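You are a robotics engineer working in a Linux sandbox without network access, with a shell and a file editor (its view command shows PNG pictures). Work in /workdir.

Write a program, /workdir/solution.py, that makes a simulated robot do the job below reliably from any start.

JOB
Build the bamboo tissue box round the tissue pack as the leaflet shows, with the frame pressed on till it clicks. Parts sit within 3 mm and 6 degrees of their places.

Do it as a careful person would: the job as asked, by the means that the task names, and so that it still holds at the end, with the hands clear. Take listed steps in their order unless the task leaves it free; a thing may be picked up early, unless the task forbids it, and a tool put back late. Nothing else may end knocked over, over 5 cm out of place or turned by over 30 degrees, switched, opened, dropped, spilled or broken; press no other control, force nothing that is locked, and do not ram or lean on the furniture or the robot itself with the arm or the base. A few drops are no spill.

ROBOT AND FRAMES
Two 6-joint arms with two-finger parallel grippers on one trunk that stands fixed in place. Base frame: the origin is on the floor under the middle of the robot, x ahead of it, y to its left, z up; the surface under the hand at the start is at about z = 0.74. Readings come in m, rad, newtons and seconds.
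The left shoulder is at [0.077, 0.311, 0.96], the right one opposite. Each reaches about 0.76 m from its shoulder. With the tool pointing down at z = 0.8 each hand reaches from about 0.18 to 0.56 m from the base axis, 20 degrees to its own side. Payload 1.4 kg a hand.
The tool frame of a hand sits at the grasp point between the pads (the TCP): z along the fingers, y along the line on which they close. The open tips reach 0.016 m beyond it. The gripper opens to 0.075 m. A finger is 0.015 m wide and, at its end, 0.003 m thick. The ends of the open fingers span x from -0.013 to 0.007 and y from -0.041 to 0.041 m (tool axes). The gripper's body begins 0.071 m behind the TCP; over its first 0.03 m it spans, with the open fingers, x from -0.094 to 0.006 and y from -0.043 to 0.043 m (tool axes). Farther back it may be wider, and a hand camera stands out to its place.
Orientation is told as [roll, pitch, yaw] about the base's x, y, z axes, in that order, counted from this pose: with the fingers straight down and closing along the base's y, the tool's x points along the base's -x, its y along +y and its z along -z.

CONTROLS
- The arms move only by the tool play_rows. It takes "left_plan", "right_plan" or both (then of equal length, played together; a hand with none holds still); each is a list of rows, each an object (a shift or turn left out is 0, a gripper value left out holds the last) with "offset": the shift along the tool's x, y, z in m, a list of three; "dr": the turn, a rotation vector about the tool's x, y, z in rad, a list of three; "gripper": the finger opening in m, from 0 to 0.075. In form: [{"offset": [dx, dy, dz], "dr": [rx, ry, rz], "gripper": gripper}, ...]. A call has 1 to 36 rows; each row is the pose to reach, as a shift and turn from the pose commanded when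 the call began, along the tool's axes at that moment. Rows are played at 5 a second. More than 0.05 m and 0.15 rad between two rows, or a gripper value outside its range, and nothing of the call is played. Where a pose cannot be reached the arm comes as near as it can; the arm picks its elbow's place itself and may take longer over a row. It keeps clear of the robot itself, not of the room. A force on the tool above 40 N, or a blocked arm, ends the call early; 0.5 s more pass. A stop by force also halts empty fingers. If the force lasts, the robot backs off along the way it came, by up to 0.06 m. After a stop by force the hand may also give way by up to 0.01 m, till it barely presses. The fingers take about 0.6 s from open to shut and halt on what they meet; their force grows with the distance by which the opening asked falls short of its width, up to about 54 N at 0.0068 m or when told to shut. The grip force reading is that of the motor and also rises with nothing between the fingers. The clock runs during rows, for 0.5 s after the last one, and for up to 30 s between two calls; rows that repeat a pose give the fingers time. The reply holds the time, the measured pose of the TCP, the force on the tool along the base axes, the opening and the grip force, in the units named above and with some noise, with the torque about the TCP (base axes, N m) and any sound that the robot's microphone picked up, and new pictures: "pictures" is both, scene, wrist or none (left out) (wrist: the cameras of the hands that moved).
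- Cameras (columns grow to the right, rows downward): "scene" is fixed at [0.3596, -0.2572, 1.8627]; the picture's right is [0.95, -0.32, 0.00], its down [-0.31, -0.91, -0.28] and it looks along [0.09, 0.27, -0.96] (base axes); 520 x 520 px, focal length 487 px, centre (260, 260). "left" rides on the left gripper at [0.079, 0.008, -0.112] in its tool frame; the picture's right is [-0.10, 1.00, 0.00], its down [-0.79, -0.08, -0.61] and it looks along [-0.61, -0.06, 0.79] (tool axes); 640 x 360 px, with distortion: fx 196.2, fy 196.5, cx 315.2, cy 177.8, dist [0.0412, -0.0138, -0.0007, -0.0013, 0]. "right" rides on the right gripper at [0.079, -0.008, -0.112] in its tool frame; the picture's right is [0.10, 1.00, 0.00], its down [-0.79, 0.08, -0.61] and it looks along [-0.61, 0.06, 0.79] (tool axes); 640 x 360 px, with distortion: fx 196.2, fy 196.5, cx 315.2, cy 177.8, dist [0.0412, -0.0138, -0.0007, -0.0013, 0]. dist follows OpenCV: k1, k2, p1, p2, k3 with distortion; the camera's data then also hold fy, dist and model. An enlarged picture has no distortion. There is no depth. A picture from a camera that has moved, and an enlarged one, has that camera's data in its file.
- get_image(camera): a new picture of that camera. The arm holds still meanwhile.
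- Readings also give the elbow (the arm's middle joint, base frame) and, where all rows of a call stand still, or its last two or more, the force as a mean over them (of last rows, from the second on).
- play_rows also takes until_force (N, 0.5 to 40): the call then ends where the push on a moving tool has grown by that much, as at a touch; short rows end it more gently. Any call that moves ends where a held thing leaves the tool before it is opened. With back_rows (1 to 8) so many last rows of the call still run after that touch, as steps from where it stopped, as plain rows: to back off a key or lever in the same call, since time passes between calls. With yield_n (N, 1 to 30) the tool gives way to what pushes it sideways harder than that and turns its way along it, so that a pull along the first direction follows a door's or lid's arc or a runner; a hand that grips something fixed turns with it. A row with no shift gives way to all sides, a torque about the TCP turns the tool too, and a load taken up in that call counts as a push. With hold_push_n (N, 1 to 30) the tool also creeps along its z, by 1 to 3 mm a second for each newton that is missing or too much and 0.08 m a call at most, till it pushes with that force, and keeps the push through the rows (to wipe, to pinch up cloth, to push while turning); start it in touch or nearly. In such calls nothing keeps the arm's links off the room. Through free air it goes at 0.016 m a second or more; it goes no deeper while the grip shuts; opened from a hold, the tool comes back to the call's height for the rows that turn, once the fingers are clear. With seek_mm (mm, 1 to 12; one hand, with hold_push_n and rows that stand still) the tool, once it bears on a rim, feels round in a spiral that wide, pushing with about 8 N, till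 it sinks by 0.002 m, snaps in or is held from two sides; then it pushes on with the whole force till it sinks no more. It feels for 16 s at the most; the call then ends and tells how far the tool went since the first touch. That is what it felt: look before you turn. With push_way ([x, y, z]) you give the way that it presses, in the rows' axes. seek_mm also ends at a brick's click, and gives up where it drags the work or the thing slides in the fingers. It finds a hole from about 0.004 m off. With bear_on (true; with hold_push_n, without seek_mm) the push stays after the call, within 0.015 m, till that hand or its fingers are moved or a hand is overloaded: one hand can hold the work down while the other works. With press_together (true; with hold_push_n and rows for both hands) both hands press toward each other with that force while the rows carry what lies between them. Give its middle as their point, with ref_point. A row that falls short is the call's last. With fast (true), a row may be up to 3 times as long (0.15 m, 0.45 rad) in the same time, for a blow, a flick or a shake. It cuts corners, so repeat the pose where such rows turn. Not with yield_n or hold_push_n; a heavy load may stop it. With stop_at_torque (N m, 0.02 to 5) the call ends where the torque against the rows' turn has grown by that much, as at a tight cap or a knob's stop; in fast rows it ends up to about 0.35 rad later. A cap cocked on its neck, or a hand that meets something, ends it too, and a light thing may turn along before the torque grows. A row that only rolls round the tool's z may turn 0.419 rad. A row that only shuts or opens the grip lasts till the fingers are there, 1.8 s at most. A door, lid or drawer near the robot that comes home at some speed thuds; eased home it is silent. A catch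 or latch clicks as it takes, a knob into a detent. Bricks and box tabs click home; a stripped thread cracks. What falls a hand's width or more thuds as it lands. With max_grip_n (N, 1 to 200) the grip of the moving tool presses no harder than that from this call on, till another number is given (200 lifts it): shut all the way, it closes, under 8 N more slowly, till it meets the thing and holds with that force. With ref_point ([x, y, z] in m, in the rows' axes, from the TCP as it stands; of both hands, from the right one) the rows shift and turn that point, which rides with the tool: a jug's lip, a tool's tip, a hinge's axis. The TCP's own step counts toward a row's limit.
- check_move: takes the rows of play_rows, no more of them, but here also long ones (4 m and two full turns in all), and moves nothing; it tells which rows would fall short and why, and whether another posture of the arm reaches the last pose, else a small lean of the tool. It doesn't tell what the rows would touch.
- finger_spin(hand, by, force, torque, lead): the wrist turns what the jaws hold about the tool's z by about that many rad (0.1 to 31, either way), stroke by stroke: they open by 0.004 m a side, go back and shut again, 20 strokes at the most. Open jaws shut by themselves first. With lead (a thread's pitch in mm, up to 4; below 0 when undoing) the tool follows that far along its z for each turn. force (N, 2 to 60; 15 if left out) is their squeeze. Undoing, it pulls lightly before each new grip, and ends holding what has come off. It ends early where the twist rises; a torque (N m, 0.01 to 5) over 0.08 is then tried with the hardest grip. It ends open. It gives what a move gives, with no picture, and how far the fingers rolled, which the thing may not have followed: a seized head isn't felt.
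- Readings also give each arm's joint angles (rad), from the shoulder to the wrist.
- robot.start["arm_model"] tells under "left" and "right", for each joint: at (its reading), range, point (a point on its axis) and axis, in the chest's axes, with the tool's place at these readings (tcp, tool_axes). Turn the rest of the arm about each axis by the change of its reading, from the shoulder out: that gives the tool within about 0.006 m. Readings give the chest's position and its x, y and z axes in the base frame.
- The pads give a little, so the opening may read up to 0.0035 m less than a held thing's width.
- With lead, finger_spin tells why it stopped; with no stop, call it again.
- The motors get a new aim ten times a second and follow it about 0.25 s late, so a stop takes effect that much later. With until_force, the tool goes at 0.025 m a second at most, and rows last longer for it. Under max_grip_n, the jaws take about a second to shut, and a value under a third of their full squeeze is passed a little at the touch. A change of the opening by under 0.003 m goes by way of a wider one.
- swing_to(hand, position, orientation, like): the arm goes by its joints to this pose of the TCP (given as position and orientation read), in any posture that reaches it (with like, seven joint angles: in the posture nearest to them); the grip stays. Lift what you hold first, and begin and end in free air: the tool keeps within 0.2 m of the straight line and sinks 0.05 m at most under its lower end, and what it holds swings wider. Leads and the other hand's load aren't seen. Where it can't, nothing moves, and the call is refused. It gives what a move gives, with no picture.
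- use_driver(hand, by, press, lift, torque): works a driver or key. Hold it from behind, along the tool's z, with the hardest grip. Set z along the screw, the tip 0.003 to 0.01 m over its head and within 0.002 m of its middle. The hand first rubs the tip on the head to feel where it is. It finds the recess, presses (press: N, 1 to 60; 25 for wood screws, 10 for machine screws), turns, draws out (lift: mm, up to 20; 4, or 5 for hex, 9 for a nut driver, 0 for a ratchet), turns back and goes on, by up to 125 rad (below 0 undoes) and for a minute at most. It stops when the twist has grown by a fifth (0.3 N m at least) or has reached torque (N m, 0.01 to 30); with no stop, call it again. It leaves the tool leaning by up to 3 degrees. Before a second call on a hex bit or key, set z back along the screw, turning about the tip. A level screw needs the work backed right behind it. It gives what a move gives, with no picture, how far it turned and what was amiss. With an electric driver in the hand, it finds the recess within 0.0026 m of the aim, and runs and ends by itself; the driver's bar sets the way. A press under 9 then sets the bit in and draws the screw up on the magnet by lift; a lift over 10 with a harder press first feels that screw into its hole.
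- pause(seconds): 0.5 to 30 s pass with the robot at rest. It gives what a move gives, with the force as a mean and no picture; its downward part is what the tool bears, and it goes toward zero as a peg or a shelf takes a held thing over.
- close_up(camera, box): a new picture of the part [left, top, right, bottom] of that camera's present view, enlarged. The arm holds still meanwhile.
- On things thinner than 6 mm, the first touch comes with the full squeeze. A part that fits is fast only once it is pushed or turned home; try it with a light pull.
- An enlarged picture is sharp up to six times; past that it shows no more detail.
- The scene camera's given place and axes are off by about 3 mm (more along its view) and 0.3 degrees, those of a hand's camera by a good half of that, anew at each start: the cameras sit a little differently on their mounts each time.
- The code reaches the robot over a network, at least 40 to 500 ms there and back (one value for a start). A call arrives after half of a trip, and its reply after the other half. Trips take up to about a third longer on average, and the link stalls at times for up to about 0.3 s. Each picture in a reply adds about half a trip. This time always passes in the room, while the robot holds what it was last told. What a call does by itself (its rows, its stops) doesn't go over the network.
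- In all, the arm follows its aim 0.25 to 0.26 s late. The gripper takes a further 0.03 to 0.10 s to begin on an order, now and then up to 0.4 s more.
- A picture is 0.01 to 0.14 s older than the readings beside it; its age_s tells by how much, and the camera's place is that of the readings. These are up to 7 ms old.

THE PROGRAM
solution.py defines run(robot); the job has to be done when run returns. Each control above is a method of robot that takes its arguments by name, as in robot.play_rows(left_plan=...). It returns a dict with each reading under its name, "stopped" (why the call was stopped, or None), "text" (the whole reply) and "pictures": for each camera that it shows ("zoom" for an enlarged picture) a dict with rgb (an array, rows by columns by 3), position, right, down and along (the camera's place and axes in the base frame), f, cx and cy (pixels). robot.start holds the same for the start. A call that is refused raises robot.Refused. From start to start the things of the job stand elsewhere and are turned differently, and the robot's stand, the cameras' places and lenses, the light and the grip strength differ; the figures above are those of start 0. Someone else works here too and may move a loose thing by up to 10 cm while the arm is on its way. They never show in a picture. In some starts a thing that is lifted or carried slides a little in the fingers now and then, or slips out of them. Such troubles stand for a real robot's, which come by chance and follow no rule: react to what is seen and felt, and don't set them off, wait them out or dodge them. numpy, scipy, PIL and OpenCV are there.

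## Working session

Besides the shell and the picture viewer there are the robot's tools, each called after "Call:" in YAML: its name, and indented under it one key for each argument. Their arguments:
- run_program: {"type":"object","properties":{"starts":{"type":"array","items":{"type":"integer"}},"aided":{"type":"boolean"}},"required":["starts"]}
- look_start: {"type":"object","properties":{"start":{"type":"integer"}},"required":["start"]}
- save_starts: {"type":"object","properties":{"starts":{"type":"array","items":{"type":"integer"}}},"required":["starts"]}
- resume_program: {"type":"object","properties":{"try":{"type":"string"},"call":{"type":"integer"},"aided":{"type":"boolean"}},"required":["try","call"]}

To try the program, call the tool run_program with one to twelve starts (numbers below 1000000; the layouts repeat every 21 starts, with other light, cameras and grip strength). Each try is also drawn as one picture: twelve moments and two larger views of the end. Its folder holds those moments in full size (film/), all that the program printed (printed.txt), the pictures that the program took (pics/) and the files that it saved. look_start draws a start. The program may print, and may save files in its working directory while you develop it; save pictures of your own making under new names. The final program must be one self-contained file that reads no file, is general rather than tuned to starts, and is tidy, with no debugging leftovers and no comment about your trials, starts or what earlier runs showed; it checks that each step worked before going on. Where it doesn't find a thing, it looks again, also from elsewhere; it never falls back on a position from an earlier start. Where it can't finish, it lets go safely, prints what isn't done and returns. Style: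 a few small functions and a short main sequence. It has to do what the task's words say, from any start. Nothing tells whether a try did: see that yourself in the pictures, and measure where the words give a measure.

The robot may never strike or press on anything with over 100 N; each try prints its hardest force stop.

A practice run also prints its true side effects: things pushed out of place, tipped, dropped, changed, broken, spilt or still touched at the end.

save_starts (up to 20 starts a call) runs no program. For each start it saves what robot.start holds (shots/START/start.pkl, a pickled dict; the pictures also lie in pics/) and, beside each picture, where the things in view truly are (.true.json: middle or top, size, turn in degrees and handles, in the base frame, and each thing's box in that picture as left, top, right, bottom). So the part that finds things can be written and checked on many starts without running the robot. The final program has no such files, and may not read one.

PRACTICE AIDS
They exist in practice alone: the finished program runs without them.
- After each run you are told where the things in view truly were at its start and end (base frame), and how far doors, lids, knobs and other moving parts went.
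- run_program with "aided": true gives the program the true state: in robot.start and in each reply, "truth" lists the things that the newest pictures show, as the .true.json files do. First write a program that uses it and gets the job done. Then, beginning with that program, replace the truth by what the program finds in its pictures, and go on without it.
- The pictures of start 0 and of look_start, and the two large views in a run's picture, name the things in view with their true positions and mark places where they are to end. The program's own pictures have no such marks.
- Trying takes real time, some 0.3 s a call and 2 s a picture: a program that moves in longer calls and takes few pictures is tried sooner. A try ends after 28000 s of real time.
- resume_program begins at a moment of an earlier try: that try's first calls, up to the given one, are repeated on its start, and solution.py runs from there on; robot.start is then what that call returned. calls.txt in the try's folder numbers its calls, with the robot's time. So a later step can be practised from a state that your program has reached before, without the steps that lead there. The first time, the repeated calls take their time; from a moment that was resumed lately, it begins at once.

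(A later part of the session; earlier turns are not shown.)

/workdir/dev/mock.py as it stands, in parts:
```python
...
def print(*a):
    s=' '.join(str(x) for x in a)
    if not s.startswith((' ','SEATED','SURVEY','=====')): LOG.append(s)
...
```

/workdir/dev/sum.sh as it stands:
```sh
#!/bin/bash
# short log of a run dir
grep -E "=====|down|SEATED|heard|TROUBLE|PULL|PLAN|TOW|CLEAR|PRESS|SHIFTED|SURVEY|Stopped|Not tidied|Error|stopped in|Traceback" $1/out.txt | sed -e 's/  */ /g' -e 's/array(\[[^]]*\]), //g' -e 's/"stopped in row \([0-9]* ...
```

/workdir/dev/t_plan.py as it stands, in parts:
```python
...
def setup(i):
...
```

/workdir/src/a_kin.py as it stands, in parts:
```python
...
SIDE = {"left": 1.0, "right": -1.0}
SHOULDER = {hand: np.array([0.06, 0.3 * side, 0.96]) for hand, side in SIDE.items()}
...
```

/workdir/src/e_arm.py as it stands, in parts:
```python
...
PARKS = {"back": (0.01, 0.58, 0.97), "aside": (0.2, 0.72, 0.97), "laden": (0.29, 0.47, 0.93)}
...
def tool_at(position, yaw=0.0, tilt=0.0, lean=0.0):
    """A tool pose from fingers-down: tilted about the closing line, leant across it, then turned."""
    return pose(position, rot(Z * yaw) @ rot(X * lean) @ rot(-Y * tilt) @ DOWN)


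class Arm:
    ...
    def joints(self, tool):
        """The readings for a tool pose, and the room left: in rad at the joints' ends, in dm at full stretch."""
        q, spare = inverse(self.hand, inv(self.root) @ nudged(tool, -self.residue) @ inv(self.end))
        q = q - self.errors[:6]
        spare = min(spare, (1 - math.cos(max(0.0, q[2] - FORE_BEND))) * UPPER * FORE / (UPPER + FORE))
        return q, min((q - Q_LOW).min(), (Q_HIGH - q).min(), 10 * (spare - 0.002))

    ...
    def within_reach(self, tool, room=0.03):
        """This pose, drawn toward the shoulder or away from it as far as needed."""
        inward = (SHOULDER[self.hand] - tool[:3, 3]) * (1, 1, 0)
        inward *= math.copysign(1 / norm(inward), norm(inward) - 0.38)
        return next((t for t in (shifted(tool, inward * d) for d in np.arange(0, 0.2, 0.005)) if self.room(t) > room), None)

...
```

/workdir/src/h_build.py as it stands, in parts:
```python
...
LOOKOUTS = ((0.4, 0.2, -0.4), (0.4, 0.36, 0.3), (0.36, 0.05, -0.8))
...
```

```bash
cd /workdir; for s in 23 25 35 40; do echo "## $s"; dev/sum.sh runs/017_start$s 110; done
```

```text
## 23
«SURVEY missing []»   ('right', 0.0, 0.0) None 
pack:   ('right', 1.11, 0.95) ('right', 0.76, 0.8)   ('right', 0.0, 0.0) None -1/-0.3 -2/-1.0 S  True [ 0.6 0.6 -1.3 0.2 -0.7 0. ] 
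post:   ('left', 0.0, 0.0) None 3/4.9 -2/1.7 S  True [ 0.2 -0.2 0.8 -1.1 0.1 0.1] 
post:   ('left', 0.04, 0.2) None 3/3.5 -2/-0.1 S  True [-0.2 -1.2 -1.3 -0.1 0.3 0.3] 
post:   ('left', 0.16, 0.4) None 3/4.4 -2/-0.7 S  True [ 1.3 -0.3 -1.5 -0.2 -0.3 -0.1] 
post:   ('left', 0.16, 0.4) None 3/2.8 -2/0.7 S  True [-0.8 0.6 -0.4 0.1 -0. -0.2] 
plate:   None None «PULL left [-39. 67.55 0. ] 0.75»   None None «PULL left [-67.55 39. 0. ] 0.75»   None None «PULL left [-33.94 33.94 0. ] 0.55»   None None «PULL left [-26.87 26.87 0. ] 0.55»   None None «PULL left [-19.8 19.8 0. ] 0.55»   ('left', 0.71, 0.2) ('left', 0.71, 0.2) «TROUBLE the plate slipped out» « #294 t613.9 play_ l n26 [0.425, 0.3774, 0.7751] F [0.2, 0.2, 0.5] gap 0.0 45.6 ['stopped in row 1 (left hand)» «TROUBLE stopped in row 1 (left hand): the held thing left the tool; the commanded pose is now the measured one» «SURVEY missing []» 
plate:   ('left', 0.0, 0.0) None -2/-0.1 -2/-0.1 S  True [ 0.9 0.3 -0.8 -0. -0.2 0.1] 
short:   ('right', 0.0, 0.0) None 69/69.9 -2/0.8 S  True [-0.2 1.2 0.6 -0.1 0.3 -0.1] 
short:   ('right', 0.0, 0.0) None 69/70.6 -2/0.8 S  True [ 0.1 0.2 -0.5 0.1 -0.1 -0.1] 
long:   ('right', 0.0, 0.0) None 69/70.0 -2/0.4 S  True [-0.5 -0.2 0. 0.1 -0.1 -0. ] 
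long:   ('right', 0.0, 0.0) None 69/71.4 -2/0.9 S  True [ 0.3 -0.5 -0.4 0.1 0.3 -0.1] 
frame:   ('right', 0.06, 0.2) None 3/4.4 « #446 t924.2 play_ r n2 {'until_force': 15} [0.3396, -0.0308, 0.8573] F [-1.2, 0.1, 5.0] gap 0.0198 58.9 ['hea» -2/0.2 S  True [-0.2 0.1 0.3 0.1 0.1 0.1] 
lid:   None None «PULL left [-67.55 39. 0. ] 1.02»   None None «PULL left [-75.34 20.19 0. ] 0.8»   ('left', 0.99, 0.7) ('left', 0.99, 0.7)   ('left', 0.0, 0.0) None 0/0.7 -2/0.1 S  True [-0.6 0.7 0.1 -0.2 -0.3 -0. ] 
## 25
«SURVEY missing []»   ('left', 0.0, 0.0) None « #64 t191.2 play_ l n5 {'until_force': 8} [0.2808, 0.0254, 0.7738] F [-2.3, 1.7, 0.6] gap 0.0054 54.3 [STOP5]» « #65 t192.5 play_ l n2 {'until_force': 8} [0.2813, 0.0255, 0.7743] F [3.2, -1.3, 1.6] gap 0.0054 55.1 [STOP2]» 
pack:   ('left', 0.0, 0.0) None -1/-0.5 -2/-1.1 S  True [ 0.9 -0.1 -1.2 -0.2 -0.6 -0.2] 
post:   ('left', 0.0, 0.0) None 3/3.9 -2/-0.7 S  True [-0.7 0.1 -1.4 -0.3 -0.3 0.2] 
post:   ('left', 0.0, 0.0) None 3/3.5 -2/0.1 S  True [ 1.2 -0.8 1.9 -0.6 0.1 0.3] 
post:   ('left', 0.0, 0.0) None 3/4.6 -2/0.8 S  True [ 0.9 0.7 2.4 0.4 -0.6 -0.3] 
post:   ('left', 0.04, 0.2) None 3/2.9 -2/-0.5 S  True [-1.1 0.8 -0.3 -0. 0.1 0.1] 
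plate:   None None «PULL left [-75.34 20.19 0. ] 1.02»   None None «PULL left [-65.68 -17.6 0. ] 0.55» «TROUBLE the way is out of reach» «SURVEY missing []» 
plate:   None None «PULL left [-75.34 -20.19 0. ] 0.75»   ('left', 0.68, 0.2) None -2/0.4 -2/0.4 S  True [ 0.1 -0. 0.6 0.2 -0.2 -0.2] 
short:   ('right', 0.3, 0.55) None 69/70.9 -2/1.0 S  True [0.1 0. 0.6 0.1 0.1 0.3] 
short:   ('right', 0.49, 0.7) None 69/68.7 -2/-0.3 S  True [ 0.3 -0.2 0.4 0. 0.2 -0.2] 
long:   ('right', 0.9, 0.95) ('right', 0.9, 0.95) 8/9.4 -2/-0.6 S  True [ 1.2 -0.9 -0.4 -0.4 0.6 0.4]   ('right', 0.3, 0.55) None 69/70.6 -2/0.1 S  True [ 0.3 -0.4 2.6 0.2 -0. 0.3] 
long:   None ('right', 1.56, 0.95) 8/11.3 -2/-0.4 S  True [-0.2 -0.3 -1. 0. 0.7 0.3]   ('right', 0.3, 0.55) None 69/70.5 -2/-0.1 S  True [ 0.3 -0.1 2.3 0.1 -0.1 0.5] 
frame:   ('right', 0.0, 0.0) None 3/4.4 -2/1.3 S  True [ 0.4 1.3 1.4 -0.2 0.4 -0.1] «PRESS 0 0.0495» « #441 t994.2 play_ l n12 [0.2729, 0.0395, 0.8583] F [-3.3, -2.0, 24.9] gap 0.0 42.5 ['heard: snap']» 
lid:   ('left', 0.99, 0.7) ('left', 0.99, 0.7) « #459 t1034.5 play_ l n5 {'until_force': 8} [0.3776, 0.2039, 0.7627] F [-0.5, -0.4, 0.5] gap 0.0276 55.3 [STOP» « #460 t1035.8 play_ l n1 {'until_force': 8} [0.3781, 0.2035, 0.7626] F [0.6, 0.3, 1.4] gap 0.0276 55.5 [STOP1]»   ('left', 0.0, 0.0) None 0/1.1 -2/-0.0 S  True [-0.3 0.4 -0.5 -0.4 -0.1 0. ] 
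## 35
«SURVEY missing []»   ('left', 0.0, 0.0) None 
pack:   ('left', 0.0, 0.0) None -1/-0.6 -2/-1.4 S  True [-1.3 0.1 -1.4 -0.7 -0. -0.3] 
post:   ('left', 0.0, 0.0) None 3/3.2 -2/-0.2 S  True [ 0.1 -0.6 -0.1 -0.6 0.5 0.1] 
post:   ('left', 0.0, 0.0) None 3/4.9 -2/1.3 S  True [ 0.9 -0.3 0.7 -0.7 -0.6 -0.1] 
post:   ('left', 0.0, 0.0) None 3/8.9 3/7.7 3/3.4 -2/-0.3 S  True [ 0.8 -0. -1.5 -0.1 -0. 0. ] 
post:   ('left', 0.0, 0.0) None 3/3.0 -2/-0.1 S  True [-0.5 0.7 -0.1 0.3 0.2 0.1] 
plate:   ('left', 0.0, 0.0) None -2/-0.7 -2/-0.7 S  True [-0.4 -0.3 -0.1 0.1 0.1 0.1] 
short:   ('right', 0.06, 0.2) None 69/70.1 -2/1.0 S  True [ 0.8 -0.8 0.4 0.2 -0.2 -0.1] 
short:   ('left', 0.77, 0.8) ('left', 0.77, 0.8) 8/13.1 8/10.4 -2/0.5 S  True [ 0.1 0.7 -0.2 0.4 -0.5 0.1]   ('right', 0.12, 0.2) None 69/68.5 -2/-0.3 S  True [ 0. -0.9 0.1 0.3 0. -0.2] 
long:   ('left', 0.98, 0.95) ('left', 0.9, 0.95) 8/9.0 -2/0.9 S  True [ 0.2 0.1 -0.8 0.3 -0.6 -0. ]   ('right', 0.13, 0.0) None 69/70.1 -2/0.8 S  True [ 0.5 1.2 0. 0.1 0.2 -0. ] 
long:   None ('left', 1.35, 0.95) 8/8.7 -2/-0.3 S  True [-0. -0.4 -0.2 0.2 -0.6 0. ]   ('right', 0.13, 0.0) None 69/75.1 69/70.1 -2/1.5 S  True [ 0.5 0.9 -0.1 0.1 0.2 0. ] 
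frame:   ('right', 0.0, 0.0) None 3/3.6 « #453 t914.8 play_ r n2 {'until_force': 15} [0.2522, 0.0506, 0.8511] F [0.4, 1.6, 3.9] gap 0.0201 58.4 ['heard» -2/0.0 S  True [ 0.1 0.8 1.1 -0.1 0. 0.2] 
lid:   ('left', 0.83, 0.55) ('left', 0.83, 0.55) « #475 t962.4 play_ l n5 {'until_force': 8} [0.3444, 0.4415, 0.7648] F [0.4, 1.4, 2.6] gap 0.0279 58.3 [STOP5]» « #476 t963.5 play_ l n1 {'until_force': 8} [0.3445, 0.4408, 0.7642] F [-0.3, 0.2, 2.2] gap 0.0279 57.7 [STOP1]»   ('left', 0.0, 0.0) None 0/2.8 -2/0.5 S  True [-0.1 0.3 -0.3 -0.1 -0. -0.1] 
## 40
«SURVEY missing []»   ('left', 0.3, 0.55) None « #64 t173.2 play_ l n5 {'until_force': 8} [0.2845, 0.0162, 0.7805] F [1.6, -0.1, 1.9] gap 0.0052 51.8 [STOP5]» « #65 t174.2 play_ l n1 {'until_force': 8} [0.2838, 0.0157, 0.7806] F [0.6, 0.5, 1.5] gap 0.0052 51.9 [STOP1]» 
pack:   ('left', 0.04, 0.2) None -1/-0.9 -2/-1.0 S  True [ 0.6 -0. -1.2 0.1 -0.6 -0.3] 
post:   ('left', 0.0, 0.0) None 3/3.1 -2/-0.6 S  True [ 0.4 -0.2 -0.5 -0. 0.2 0. ] 
post:   ('left', 0.0, 0.0) None 3/7.2 3/3.8 -2/-0.5 S  True [ 0.7 -0.5 -1.8 0.3 0.6 -0.1] 
post:   ('left', 0.0, 0.0) None 3/4.3 -2/0.2 S  True [-0.1 0.5 -0.1 0.6 0.3 0. ] 
post:   ('left', 0.0, 0.0) None 3/3.9 -2/1.3 S  True [ 0.5 0.2 0.2 -0.4 0. 0.2] 
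plate:   ('left', 0.0, 0.0) None -2/-0.2 -2/-0.1 S  True [-0.1 -0. 0.2 -0.1 0.8 0.1] 
short:   ('right', 0.04, 0.2) None 69/69.5 -2/1.5 S  True [ 0.4 -0.2 -0.3 -0.1 0.2 -0.1] 
short:   ('right', 0.16, 0.4) None 69/69.2 -2/0.3 S  True [ 0.1 -0.1 -0.1 -0.1 -0.1 0.1] 
long:   ('right', 0.58, 0.7) None 69/69.6 -2/0.3 S  True [-0. -0.1 -0.2 -0.1 0.1 0.2] 
long:   None None «TOW right [-29. 7.8 0. 0. 0. 0. ]» «TROUBLE the fingers did not close on the rack» «SURVEY missing []» 
long:   None None «TOW right [-29. 7.8 0. 0. 0. 0. ]» «TROUBLE the fingers did not close on the rack» «SURVEY missing []» 
long:   None None «TOW right [-30. 0. 0. 0. 0. 0.]»   None ('right', 1.08, 0.95) 8/14.5 8/14.9 8/14.8 8/14.2 8/14.1 8/10.9 -2/0.5 S  True [-1.2 0.3 0.6 -0.1 -0.3 -0.1]   ('right', 0.0, 0.0) None 69/74.0 69/71.1 -2/2.1 S  True [-0.4 0.6 -0. -0.1 -0.2 0.1] 
frame:   ('right', 0.0, 0.0) None 3/3.2 « #442 t847.3 play_ r n2 {'until_force': 15} [0.2783, 0.0219, 0.8498] F [0.1, 2.6, 4.3] gap 0.0202 52.0 ['heard» -2/0.1 S  True [-0. 0.4 0.2 0.1 0.1 0.2] 
lid:   ('left', 0.73, 0.4) ('left', 1.03, 0.7) « #464 t896.6 play_ l n5 {'until_force': 8} [0.4623, 0.1235, 0.7687] F [-1.8, 0.3, 1.2] gap 0.0309 51.5 [STOP5]» « #465 t897.7 play_ l n1 {'until_force': 8} [0.4632, 0.1241, 0.7689] F [-1.0, -0.1, 1.3] gap 0.0309 52.0 [STOP1»   ('left', 0.0, 0.0) None 0/1.4 -2/0.5 S  True [ 1.1 0.2 -0.2 0.2 0. -0. ] 
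```

```bash
cd /workdir; grep -h "   at " runs/017_*/out.txt | sed -e 's/[][]/ /g' | awk '{print $4}' | sort -n | awk '{a[NR]=$1}END{for(i=0;i<=20;i++)printf "%s ",a[int(1+(NR-1)*i/20)];print NR; for(i=NR-12;i<=NR;i++)printf "%s ",a[i]; print ""}'; for s in 23 25 28; do echo "## $s"; grep -A16 "^PULL" runs/017_start$s/out.txt | grep -E "^PULL|until_force': 20|  at |look|TROUBLE" | cut -c1-200 ; done
```

```text
-1.6 -1.1 -0.6 -0.4 -0.2 -0.1 0. 0.2 0.3 0.5 0.6 0.7 0.8 0.9 1. 1.1 1.3 1.5 1.7 2.2 17. 149
1.8 2.1 2.1 2.2 2.2 2.5 4.3 5.1 8.7 9. 9.1 11.9 17. 
## 23
PULL left [-39.    67.55   0.  ] 0.75
  look051 l tool [-0.   0.9  0.4  0.2  0.4 -0. ] | plate 0.96/64 [-0.3  0.2  0.  -0.  -0.   0.3]
  look052 l tool [ 0.4  0.  -1.   0.  -0.3 -0. ] | plate 0.97/159 [-0.6  0.1  0.  -0.   0.  -0. ]
   at [-0.8  0.2  0.  -0.  -0.1  0.1]
    #229 t485.2 play_ l n20 {'until_force': 20} [0.6701, 0.2588, 0.7598] F [3.4, -1.5, -1.9] gap 0.0 43.4 
  look053 l tool [ 0.7 -1.6 -0.7 -0.2  0.2  0. ] | plate 0.95/95 [ 38.1  -6.   -0.   -0.    0.  -30.2]
PULL left [-67.55  39.     0.  ] 0.75
  look054 l tool [-0.9  0.4  1.1 -0.1  0.1 -0. ] | plate 0.97/67 [ 0.5 -0.4  0.  -0.  -0.  -0.3]
  look055 l tool [ 0.3  1.  -0.6  0.1 -0.2  0.1] | plate 0.96/154 [-0.2 -0.1  0.   0.  -0.   0. ]
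   at [-0.9 -0.1 -0.2  0.1 -0.   0. ]
    #241 t516.7 play_ l n20 {'until_force': 20} [0.6525, 0.3396, 0.7643] F [3.8, -0.9, 0.1] gap 0.0 44.0 
  look056 l tool [-0.1 -0.4  0.2 -0.1  0.3  0. ] | plate 0.98/126 [ 1.1  0.  -0.  -0.  -0.   2.5]
PULL left [-33.94  33.94   0.  ] 0.55
  look057 l tool [-0.4 -0.5  0.8 -0.2  0.1 -0.1] | plate 0.98/119 [ 0.  -0.1 -0.   0.  -0.  -0.3]
  look058 l tool [ 0.3  0.4 -0.2  0.2 -0.1  0.1] | plate 0.97/171 [ 0.3 -0.1 -0.  -0.  -0.   0.1]
   at [-0.1 -0.3  1.2  0.1 -0.2 -0.1]
    #253 t541.0 play_ l n12 {'until_force': 20} [0.6354, 0.3814, 0.7632] F [6.9, 0.6, -0.3] gap 0.0 43.5 
  look059 l tool [-0.2  1.  -0.2  0.  -0.   0. ] | plate 0.97/134 [-0.4  4.8  0.  -0.  -0.   7.1]
PULL left [-26.87  26.87   0.  ] 0.55
  look060 l tool [ 0.4  0.2 -0.1 -0.2 -0.   0. ] | plate 0.97/102 [-0.2 -0.4  0.  -0.   0.   0.1]
  look061 l tool [-0.   0.3  0.6  0.1 -0.  -0. ] | plate 0.98/169 [ 0.1  0.3 -0.  -0.   0.   0.1]
   at [ 0.   0.6 -0.1  0.1  0.1 -0. ]
    #265 t563.5 play_ l n10 {'until_force': 20} [0.6153, 0.4049, 0.762] F [3.8, 0.4, 0.0] gap 0.0 43.6 
  look062 l tool [-0.4 -0.8 -0.6  0.1  0.1 -0.1] | plate 0.98/136 [-2.3  5.9 -0.  -0.  -0.   6.3]
PULL left [-19.8  19.8   0. ] 0.55
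  look063 l tool [ 0.3  1.   0.3 -0.2 -0.   0.1] | plate 0.97/101 [-0.1 -1.  -0.  -0.   0.  -0.1]
  look064 l tool [ 0.1  0.   0.5  0.2 -0.1  0. ] | plate 0.97/168 [-0.   0.5  0.   0.  -0.   0. ]
   at [-0.1  0.2  1.4 -0.1 -0.2 -0.1]
    #277 t583.2 play_ l n7 {'until_force': 20} [0.6003, 0.4209, 0.7624] F [1.0, 0.1, -0.2] gap 0.0 43.4 
  look065 l tool [-0.5 -1.1 -0.6 -0.  -0.  -0.2] | plate 0.98/134 [-3.4  6.6 -0.  -0.  -0.   4.2]
  look066 l tool [ 0.3  0.3  0.5 -0.   0.1  0.2] | plate 0.96/128 [ 0.3 -0.6  0.  -0.   0.  -0.2]
  look067 l tool [ 0.2 -0.3 -0.4  0.1  0.1 -0.1] | plate 0.95/128 [-0.2  0.2 -0.   0.  -0.   0.2]
PULL left [-67.55  39.     0.  ] 1.02
  look105 l tool [ 0.8 -1.2 -0.2 -0.1  0.5 -0.1] | lid 0.97/146 [-0.5  0.9  0.   0.   0.   0.5]
  look106 l tool [ 0.8  0.  -0.1  0.1  0.2 -0. ] | lid 0.96/102 [-0.5 -0.  -0.  -0.  -0.   0.1]
   at [-0.3  0.8  0.7 -0.   0.1  0.1]
    #461 t988.8 play_ l n20 {'until_force': 20} [0.6881, 0.1203, 0.7687] F [2.9, -0.2, -1.3] gap 0.0 44.3 
  look107 l tool [-0.4  0.2  0.2 -0.   0.1 -0. ] | lid 0.94/85 [ 24.8 -13.6   0.   -0.    0.    4.9]
PULL left [-75.34  20.19   0.  ] 0.8
  look108 l tool [ 0.2  0.8  0.1 -0.   0.   0.1] | lid 0.84/132 [-0.1 -0.6 -0.  -0.   0.  -0.2]
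  look109 l tool [-0.  -0.3 -0.  -0.  -0.1 -0. ] | lid 0.88/105 [ 0.   0.2  0.   0.  -0.   0. ]
   at [ 1.  -1.2 -1.   0.  -0.1  0.1]
    #473 t1019.3 play_ l n20 {'until_force': 20} [0.6515, 0.1117, 0.7679] F [3.1, -1.7, -0.2] gap 0.0 44.5 
  look110 l tool [-0.1  0.  -0.9 -0.1  0.1 -0. ] | lid 0.96/105 [ 3.5 -4.   0.  -0.   0.   3.8]
  look111 l tool [-1.  -0.3  0.7 -0.1 -0.1 -0. ] | lid 0.97/78 [ 0.8  0.2  0.  -0.  -0.  -0.1]
  look112 l tool [-0.1 -0.4  0.7  0.2 -0.5  0. ] | lid 0.90/167 [ 0.1  0.3  0.   0.   0.  -0.1]
## 25
PULL left [-75.34  20.19   0.  ] 1.02
  look046 l tool [ 0.3  0.7 -1.3 -0.3  0.8 -0. ] | plate 0.96/153 [-0.3 -0.6 -0.  -0.  -0.  -0.2]
  look047 l tool [ 0.9 -0.3 -0.2 -0.3  1.2 -0. ] | plate 0.89/156 [-0.4  0.2 -0.   0.  -0.   0. ]
   at [ 0.3 -0.1 -0.2 -0.2  0.2 -0.2]
    #205 t473.7 play_ l n20 {'until_force': 20} [0.6864, 0.4651, 0.7529] F [3.8, 0.3, -1.5] gap 0.0 40.3 
  look048 l tool [-0.2 -0.1  0.3  0.3 -0.1  0. ] | plate 0.98/144 [  4.6  11.7   0.    0.    0.  -10.2]
PULL left [-65.68 -17.6    0.  ] 0.55
  look049 l tool [-1.  -0.5  2.5  0.2 -0.1  0. ] | plate 0.98/137 [ 0.7  0.4  0.  -0.  -0.  -0.2]
  look050 l tool [-2.2  0.6 -0.9  0.2 -0.4  0.1] | plate 0.92/166 [ 1.5 -0.4  0.   0.  -0.  -0.4]
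TROUBLE the way is out of reach
PULL left [-75.34 -20.19   0.  ] 0.75
  look051 l tool [ 0.4 -0.4  2.4 -0.1 -0.2 -0.1] | plate 0.96/57 [-0.3  0.3  0.  -0.  -0.   0.4]
  look052 l tool [-0.   0.9 -3.   0.  -0.3  0.1] | plate 0.93/167 [-0.  -0.8 -0.   0.   0.  -0.4]
   at [-1.1  0.2  1.1 -0.   0.   0. ]
    #226 t541.2 play_ l n20 {'until_force': 20} [0.5759, 0.4944, 0.7586] F [2.7, 1.4, 0.6] gap 0.0 39.3 
  look053 l tool [-0.4 -1.1 -0.5 -0.1 -0.1 -0. ] | plate 0.98/127 [ 3.9  0.1 -0.  -0.   0.   4.9]
  look054 l tool [ 0.6 -0.8  1.   0.2 -0.3  0. ] | plate 0.96/125 [ 0.2  0.1  0.  -0.  -0.   0.4]
  look055 l tool [-0.   0.6 -0.5 -0.3 -0.   0.1] | plate 0.94/128 [ 0.1 -0.3 -0.  -0.  -0.  -0.1]
## 28
PULL right [-68.   0.   0.] 0.75
  look016 r tool [ 0.4  1.2 -1.3 -0.2  0.5  0.1] | pack 0.96/58 [-1.1 -0.2  0.  -0.  -0.   0. ]
  look017 r tool [-0.5 -0.4  0.3 -0.1 -0.1 -0.1] | pack 0.94/104 [ 0.2 -0.  -0.  -0.   0.  -0.3]
   at [ 0.2 -0.6 -0.9 -0.   0.2  0.1]
    #81 t225.3 play_ r n18 {'until_force': 20} [0.5762, -0.0344, 0.7969] F [2.9, 1.8, -0.1] gap 0.0001 41.7 
  look018 r tool [-0.1 -2.3 -0.3 -0.  -0.  -0.4] | pack 0.96/89 [-6.   3.7 -0.   0.   0.  -5.8]
  look019 r tool [-0.5  0.7  1.   0.3 -0.3  0.4] | pack 0.98/90 [ 0.  -0.6  0.  -0.   0.   0.2]
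  look020 r tool [-0.  -0.6 -0.9 -0.1 -0.1 -0.2] | pack 0.94/121 [-0.4  0.4  0.  -0.  -0.   0.2]
PULL left [-78.   0.   0.] 0.8
  look050 l tool [-3.1 -0.  -3.  -0.1  0.6  0.1] | plate 0.98/124 [ 1.  -0.2  0.   0.  -0.  -0.2]
  look051 l tool [ 1.3 -0.1  2.1  0.2  0.4 -0. ] | plate 0.98/133 [-0.4  0.1  0.  -0.  -0.   0. ]
   at [ 0.3  0.2  1.1  0.  -0.   0.1]
    #233 t511.9 play_ l n20 {'until_force': 20} [0.6472, 0.3347, 0.7407] F [3.1, 0.9, -0.3] gap 0.0 38.7 
  look052 l tool [-0.1  0.   1.2 -0.  -0.   0. ] | plate 0.97/111 [ 3.9 -1.   0.   0.   0.  -3.7]
PULL left [-75.34  20.19   0.  ] 0.55
  look053 l tool [-7.6 -0.5  4.6 -0.6 -1.6 -0.4] | plate 0.98/129 [ 3.9  1.3  0.  -0.   0.   0.1]
TROUBLE the plate has been moved
PULL left [-78.   0.   0.] 0.75
  look054 l tool [ 1.9  0.4 -7.2  0.5  0.5  0.3] | plate 0.95/82 [-1.1 -0.2  0.   0.   0.  -0.1]
  look055 l tool [ 2.8 -0.4  1.1 -0.2 -0.  -0.1] | plate 0.98/167 [-2.   0.4  0.  -0.  -0.   0.1]
   at [-0.1 -1.   0.9 -0.1 -0.  -0.1]
    #250 t583.0 play_ l n20 {'until_force': 20} [0.5895, 0.3334, 0.7479] F [2.5, -0.4, 0.2] gap 0.0 39.1 
  look056 l tool [ 0.6 -0.   0.7 -0.1  0.4  0.2] | plate 0.98/122 [ 2.8 -0.3  0.  -0.  -0.   1.3]
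PULL left [-32.91  19.     0.  ] 0.55
  look057 l tool [ 0.7 -0.3 -1.3 -0.2  0.2 -0.1] | plate 0.97/117 [ 0.1 -0.4  0.   0.  -0.   0.4]
  look058 l tool [-0.4 -0.1  1.   0.2 -0.2  0.1] | plate 0.98/165 [ 0.3  0.  -0.   0.   0.  -0.4]
   at [-0.3  0.4  0.4 -0.1 -0.   0.1]
    #262 t606.4 play_ l n10 {'until_force': 20} [0.5672, 0.3678, 0.7507] F [3.4, -0.2, -0.5] gap 0.0 38.3 
  look059 l tool [-0.2 -0.1 -0.   0.   0.  -0.1] | plate 0.98/141 [-3.2  5.1  0.  -0.  -0.   7. ]
  look060 l tool [-3.  -1.4 -2.9 -0.2  0.2 -0.1] | plate 0.97/122 [ 1.4  0.1 -0.   0.   0.   0.2]
  look061 l tool [-1.6  1.1  1.1 -0.1  0.1  0.1] | plate 0.97/128 [ 1.1 -0.8  0.   0.  -0.  -0.1]
PULL right [-56.02  15.01   0.  ] 0.8
  look096 r tool [ 0.5 -1.  -0.4 -0.3  0.7 -0.2] | frame 0.98/213 [ 0.1  0.7  0.   0.  -0.   0.6]
  look097 r tool [-0.   0.  -0.1  0.1  0.1 -0. ] | frame 0.98/166 [ 0.  -0.  -0.  -0.  -0.   0.1]
   at [-0.4 -0.1 -1.  -0.   0.4 -0.3]
    #428 t953.3 play_ r n15 {'until_force': 20} [0.6711, -0.1532, 0.764] F [3.4, -0.1, -0.6] gap 0.0001 41.2 
  look098 r tool [-0.   0.3 -0.4 -0.1 -0.  -0. ] | frame 0.99/143 [ 8.1 -1.8 -0.  -0.   0.   2.2]
  look099 r tool [-0.2  1.7 -0.1  0.3 -0.2  0.3] | frame 0.98/167 [ 0.  -0.7 -0.   0.   0.  -0.2]
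  look100 r tool [ 0.   0.1  0.4 -0.2  0.  -0.1] | frame 0.99/250 [ 0.5  0.5  0.  -0.  -0.   0. ]
```

```bash
cd /workdir; cat dev/t_plan.py dev/lib.py dev/replay.py dev/t_surv.py; cat util.py; grep -n "out of reach" runs/017_*/out.txt | cut -c1-160 | head -20
```

```text
exec(open('dev/lib.py').read())
class R: start=pickle.load(open('shots/0/start.pkl','rb'))
def setup(i):
    b=Bench(); T=truebodies(truth(i),180)
    for k in LOOSE:
        t=[x for x in T if x.kind==k]
        if not t and k=='rack':
            L=[x for x in T if x.kind in('short','long')]; c=np.mean([x.pose[:3,3] for x in L],0); t=[Body('rack',flat(c[0],c[1],TABLE,yaw_of(L[0].pose)))]
        g=as_packed(k,t[0].pose); b.bodies+=g
        for x in g[1:]:
            m=min((y for y in T if y.kind==x.kind),key=lambda y:np.linalg.norm(y.pose[:2,3]-x.pose[:2,3]))
            assert np.linalg.norm(m.pose[:2,3]-x.pose[:2,3])<.003
            x.pose=pose(x.pose[:3,3],m.pose[:3,:3])
    return b,[Arm(R,b,h) for h in SIDE]
def desc(m): 
    if m is None: return 'NONE'
    return f'{m.arm.hand[0].upper()}{m.cost:.2f}'
if __name__=='__main__':
  for i in map(int,sys.argv[1:]):
    t=time.time(); b,arms=setup(i); P=Planner(b,arms); s=f'{i:2d} '
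    for k in('board','pack','post','plate','short','long','frame','lid'):
        for x in sorted(b.all(k),key=lambda x:x.pose[0,3]):
            m=next(P.takes(k,x.pose,P.relief(x)),None); s+=f'{k}:{desc(m)} '
            if m is None and not x.base:
                for n in range(6):
                    p=P.pull(x)
                    if p is None: s+='(NOPULL) '; break
                    s+=f'(pull {p.arm.hand[0]} {math.acos(-p.tool[2,2]):.2f} {np.linalg.norm(p.stroke)*1000:.0f}) '; x.pose=shifted(x.pose,p.stroke*(1-.008/np.linalg.norm(p.stroke)))
                    if next(P.takes(k,x.pose,P.relief(x)),None): break
            b.bodies.remove(x)
    print(s,f'{time.time()-t:.0f}s',flush=True)
import sys,json,pickle,glob,time,os
sys.path[:0]=['/workdir']
from util import *
for _f in sorted(glob.glob('/workdir/src/[a-y]_*.py')): exec(compile(open(_f).read(),_f,'exec'))
np.set_printoptions(precision=3,suppress=True,linewidth=170)
def loadpic(p):
    c=json.load(open(p.replace('.png','.json'))); c={k:(np.array(v) if isinstance(v,list) else v) for k,v in c.items()}
    c['rgb']=np.array(Image.open(p).convert('RGB'))
    if 'dist' in c:
        K=np.array([[c['f'],0,c['cx']-.5],[0,c['fy'],c['cy']-.5],[0,0,1]]);K2=K.copy();K2[1,1]=c['f']
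        c['rgb']=cv2.undistort(c['rgb'],K,c['dist'],None,K2)
    return c
def draw(fit,s=2,prior=False):
    im=cv2.resize(fit.view.rgb,None,fx=s,fy=s,interpolation=cv2.INTER_CUBIC)
    if len(fit.rest)==0: return im
    if prior:
        for p in fit.pixels(fit.amount*0): cv2.circle(im,tuple(((p+.5)*s-.5).round().astype(int)),1,(255,255,0),-1)
    for p,f in zip(fit.pixels(fit.amount),fit.found):
        cv2.circle(im,tuple((((p+.5)*s-.5)*16).round().astype(int)),14,(0,0,255) if f>.5 else (255,0,0),-1,cv2.LINE_AA,4)
    return im
KIND={'floor board':'board','grooved post':'post','short panel':'short','long panel':'long','tissue pack':'pack','press plate':'plate','slotted lid':'lid','box frame':'frame','post stand':'stand','panel rack':'rack'}
def truebodies(th,postyaw=0):
    o=[]
    for t in th:
        if t['name'] not in KIND: continue
        k=KIND[t['name']]; z=t['foot_top_z'][0]+(.01 if k=='post' else 0)
        o.append(Body(k,flat(*t['centre'][:2],z,math.radians(t['yaw']+(postyaw if k=='post' else 0)))))
    return o
def truth(i): return json.load(open(f'/workdir/shots/{i}/pics/000_scene.true.json'))['things']
exec(open('dev/lib.py').read())
def mm(t): return np.r_[t[:3]*1000,np.degrees(t[3:])].round(2)
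def loadlook(fn):
    d=pickle.load(open(fn,'rb'))
    v=View(dict(rgb=d['rgb'],f=d['f'],cx=d['centre'][0]+.5,cy=d['centre'][1]+.5),d['camera'])
    B=[Body(k,p,shape=SHAPES.get(k,SHAPES['post'])) for k,p,h,b in d['bodies'] if k not in('finger','palm')]
    meta=[x for x in d['bodies'] if x[0] not in('finger','palm')]
    for b,m in zip(B,meta):
        b.base=next((x for x in B if x.kind==m[3]),None)
    held=[b for b,m in zip(B,meta) if m[2]]
    return d,v,B,held,gripper(d['tool'],d['gap'])
exec(open('dev/lib.py').read())
class Fake:
    def __init__(s,i): s.p=loadpic(f'shots/{i}/pics/000_scene.png')
    def get_image(s,camera): return {'pictures':{'scene':s.p}}
    def close_up(s,camera,box): return {'pictures':{'zoom':s.p}}
import io,contextlib
for i in map(int,sys.argv[1:]):
    t=time.time(); b=Bench(Fake(i)); o=io.StringIO()
    with contextlib.redirect_stdout(o): m=b.survey()
    T=truebodies(truth(i)); e=''
    for x in b.bodies:
        c=[t_ for t_ in T if t_.kind==x.kind]
        if not c: continue
        d=min(np.linalg.norm(x.pose[:2,3]-t_.pose[:2,3]) for t_ in c)
        if d>.013: e+=f' {x.kind}:{d*1000:.0f}'
    print(i,'missing',m,'off',e,f'{time.time()-t:.0f}s',[l[7:] for l in o.getvalue().split('\n') if l.startswith('search')])
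from PIL import Image
import numpy as np
def mont(l,n,name,scale=1):
    l=[Image.fromarray(i) if isinstance(i,np.ndarray) else (Image.open(i) if isinstance(i,str) else i) for i in l]
    w=max(i.size[0] for i in l);h=max(i.size[1] for i in l)
    m=Image.new('RGB',(w*n,h*((len(l)+n-1)//n)))
    for k,i in enumerate(l): m.paste(i,((k%n)*w,(k//n)*h))
    if scale!=1: m=m.resize((int(m.size[0]*scale),int(m.size[1]*scale)),Image.LANCZOS)
    m.save(name)
runs/017_start21/out.txt:105:TROUBLE the way is out of reach
runs/017_start21/out.txt:116:TROUBLE the way is out of reach
runs/017_start21/out.txt:127:TROUBLE the way is out of reach
runs/017_start21/out.txt:138:TROUBLE the way is out of reach
runs/017_start21/out.txt:149:TROUBLE the way is out of reach
runs/017_start21/out.txt:160:TROUBLE the way is out of reach
runs/017_start21/out.txt:171:TROUBLE the way is out of reach
runs/017_start21/out.txt:172:Stopped, as the way is out of reach. Not done: set the tissue pack, plug in the posts, lay the press plate, slide in the short pane
runs/017_start25/out.txt:233:TROUBLE the way is out of reach
runs/017_start26/out.txt:265:TROUBLE the short is out of reach
runs/017_start26/out.txt:275:TROUBLE the short is out of reach
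runs/017_start26/out.txt:284:TROUBLE the short is out of reach
runs/017_start26/out.txt:293:TROUBLE the short is out of reach
runs/017_start26/out.txt:302:TROUBLE the short is out of reach
runs/017_start26/out.txt:311:TROUBLE the short is out of reach
runs/017_start26/out.txt:320:TROUBLE the short is out of reach
runs/017_start26/out.txt:329:TROUBLE the short is out of reach
runs/017_start26/out.txt:330:Stopped, as the short is out of reach. Not done: slide in the short panels, slide in the long panels, set the frame, press the fram
runs/017_start28/out.txt:555:TROUBLE the lid is out of reach
runs/017_start28/out.txt:564:TROUBLE the lid is out of reach
```

```bash
cd /workdir; export OMP_NUM_THREADS=1 OPENBLAS_NUM_THREADS=1; sed -n 92,106p runs/017_start21/out.txt | cut -c1-220; cat > /tmp/t1.py <<'E'
__name__='x'
exec(open('dev/t_plan.py').read())
b,arms=setup(0)
for arm in arms:
    s=SIDE[arm.hand]
    for x,y,yaw in LOOKOUTS:
        t=arm.within_reach(tool_at((x,y*s,0.99),yaw*s,0.75)); print(arm.hand,t[:3,3],arm.joints(t))
    for k,p in PARKS.items():
        position=np.array(p)*(1,s,1); out=position-SHOULDER[arm.hand]
        print(k,arm.joints(tool_at(position,math.atan2(out[1],out[0]))))
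E
python3 /tmp/t1.py; sed -n 226,233p runs/017_start25/out.txt | cut -c1-220
```

```text
TROUBLE the pack slipped out
    #98 t268.1 play_ l n36  [0.0182, 0.5703, 0.9749] F [-0.2, 1.3, 0.3] gap 0.0002 41.9 
    #99 t268.9 swing l n0  [0.0218, 0.5731, 0.9749] F [-0.2, -3.4, -1.6] gap 0.0002 41.7 
still frame 0.95 [ 0.6 -1.3  0.   0.  -0.   0. ]
still lid 0.95 [ 0.4 -0.3  0.   0.  -0.   0. ]
still stand 0.94 [-0.1  0.   0.   0.  -0.  -0.1]
still rack 0.89 [ 1.4 -1.2  0.   0.   0.  -1.6]
still board 0.9 [-0.9 -2.1  0.  -0.   0.  -0.2]
still plate 0.94 [-0.8  0.7  0.   0.   0.  -0.2]
still pack 0.14 [ 0.4 -1.   0.   0.  -0.   0.1]
search pack 0.56 0.44
search pack 0.43 0.28
SURVEY missing ['pack']
TROUBLE the way is out of reach
still frame 0.95 [ 0.5 -1.3  0.   0.  -0.   0. ]
left [0.4  0.2  0.99] (array([ 0.252, -0.18 ,  2.085,  0.492,  1.47 , -0.108]), np.float64(0.9688735450218791))
left [0.4  0.36 0.99] (array([-0.136, -0.216,  2.113,  0.501,  1.682,  0.12 ]), np.float64(0.9412278082243293))
left [0.36 0.05 0.99] (array([ 0.667, -0.042,  1.963,  0.475,  1.48 , -0.097]), np.float64(1.061132640132711))
back (array([-1.748,  0.215,  1.626,  1.3  ,  1.571,  0.   ]), np.float64(0.2356121850470667))
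aside (array([-1.249,  1.079,  0.24 ,  1.823,  1.571,  0.   ]), np.float64(-0.28688727274934633))
laden (array([-0.637,  0.237,  1.758,  1.146,  1.571,  0.   ]), np.float64(0.38999100525878516))
right [ 0.4  -0.2   0.99] (array([ 0.252, -0.18 ,  2.085,  0.492,  1.47 , -0.108]), np.float64(0.9688735450218791))
right [ 0.4  -0.36  0.99] (array([-0.136, -0.216,  2.113,  0.501,  1.682,  0.12 ]), np.float64(0.9412278082243293))
right [ 0.36 -0.05  0.99] (array([ 0.667, -0.042,  1.963,  0.475,  1.48 , -0.097]), np.float64(1.061132640132711))
back (array([-1.748,  0.215,  1.626,  1.3  ,  1.571,  0.   ]), np.float64(0.2356121850470667))
aside (array([-1.249,  1.079,  0.24 ,  1.823,  1.571,  0.   ]), np.float64(-0.28688727274934633))
laden (array([-0.637,  0.237,  1.758,  1.146,  1.571,  0.   ]), np.float64(0.38999100525878516))
PLAN plate None None
PULL left [-65.68 -17.6    0.  ] 0.55
    #209 t493.8 play_ l n30  [0.6199, 0.5048, 0.8925] F [-1.2, -0.4, -0.5] gap 0.0 39.7 
  look049 l tool [-1.  -0.5  2.5  0.2 -0.1  0. ] | plate 0.98/137 [ 0.7  0.4  0.  -0.  -0.  -0.2]
    #212 t498.7 play_ l n9  [0.6375, 0.5125, 0.7869] F [-2.0, -0.6, 0.4] gap 0.0 39.8 
  look050 l tool [-2.2  0.6 -0.9  0.2 -0.4  0.1] | plate 0.92/166 [ 1.5 -0.4  0.   0.  -0.  -0.4]
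    #215 t502.0 play_ l n2  [0.6356, 0.5109, 0.7806] F [2.7, 0.3, -0.2] gap 0.0 40.1 
TROUBLE the way is out of reach
```

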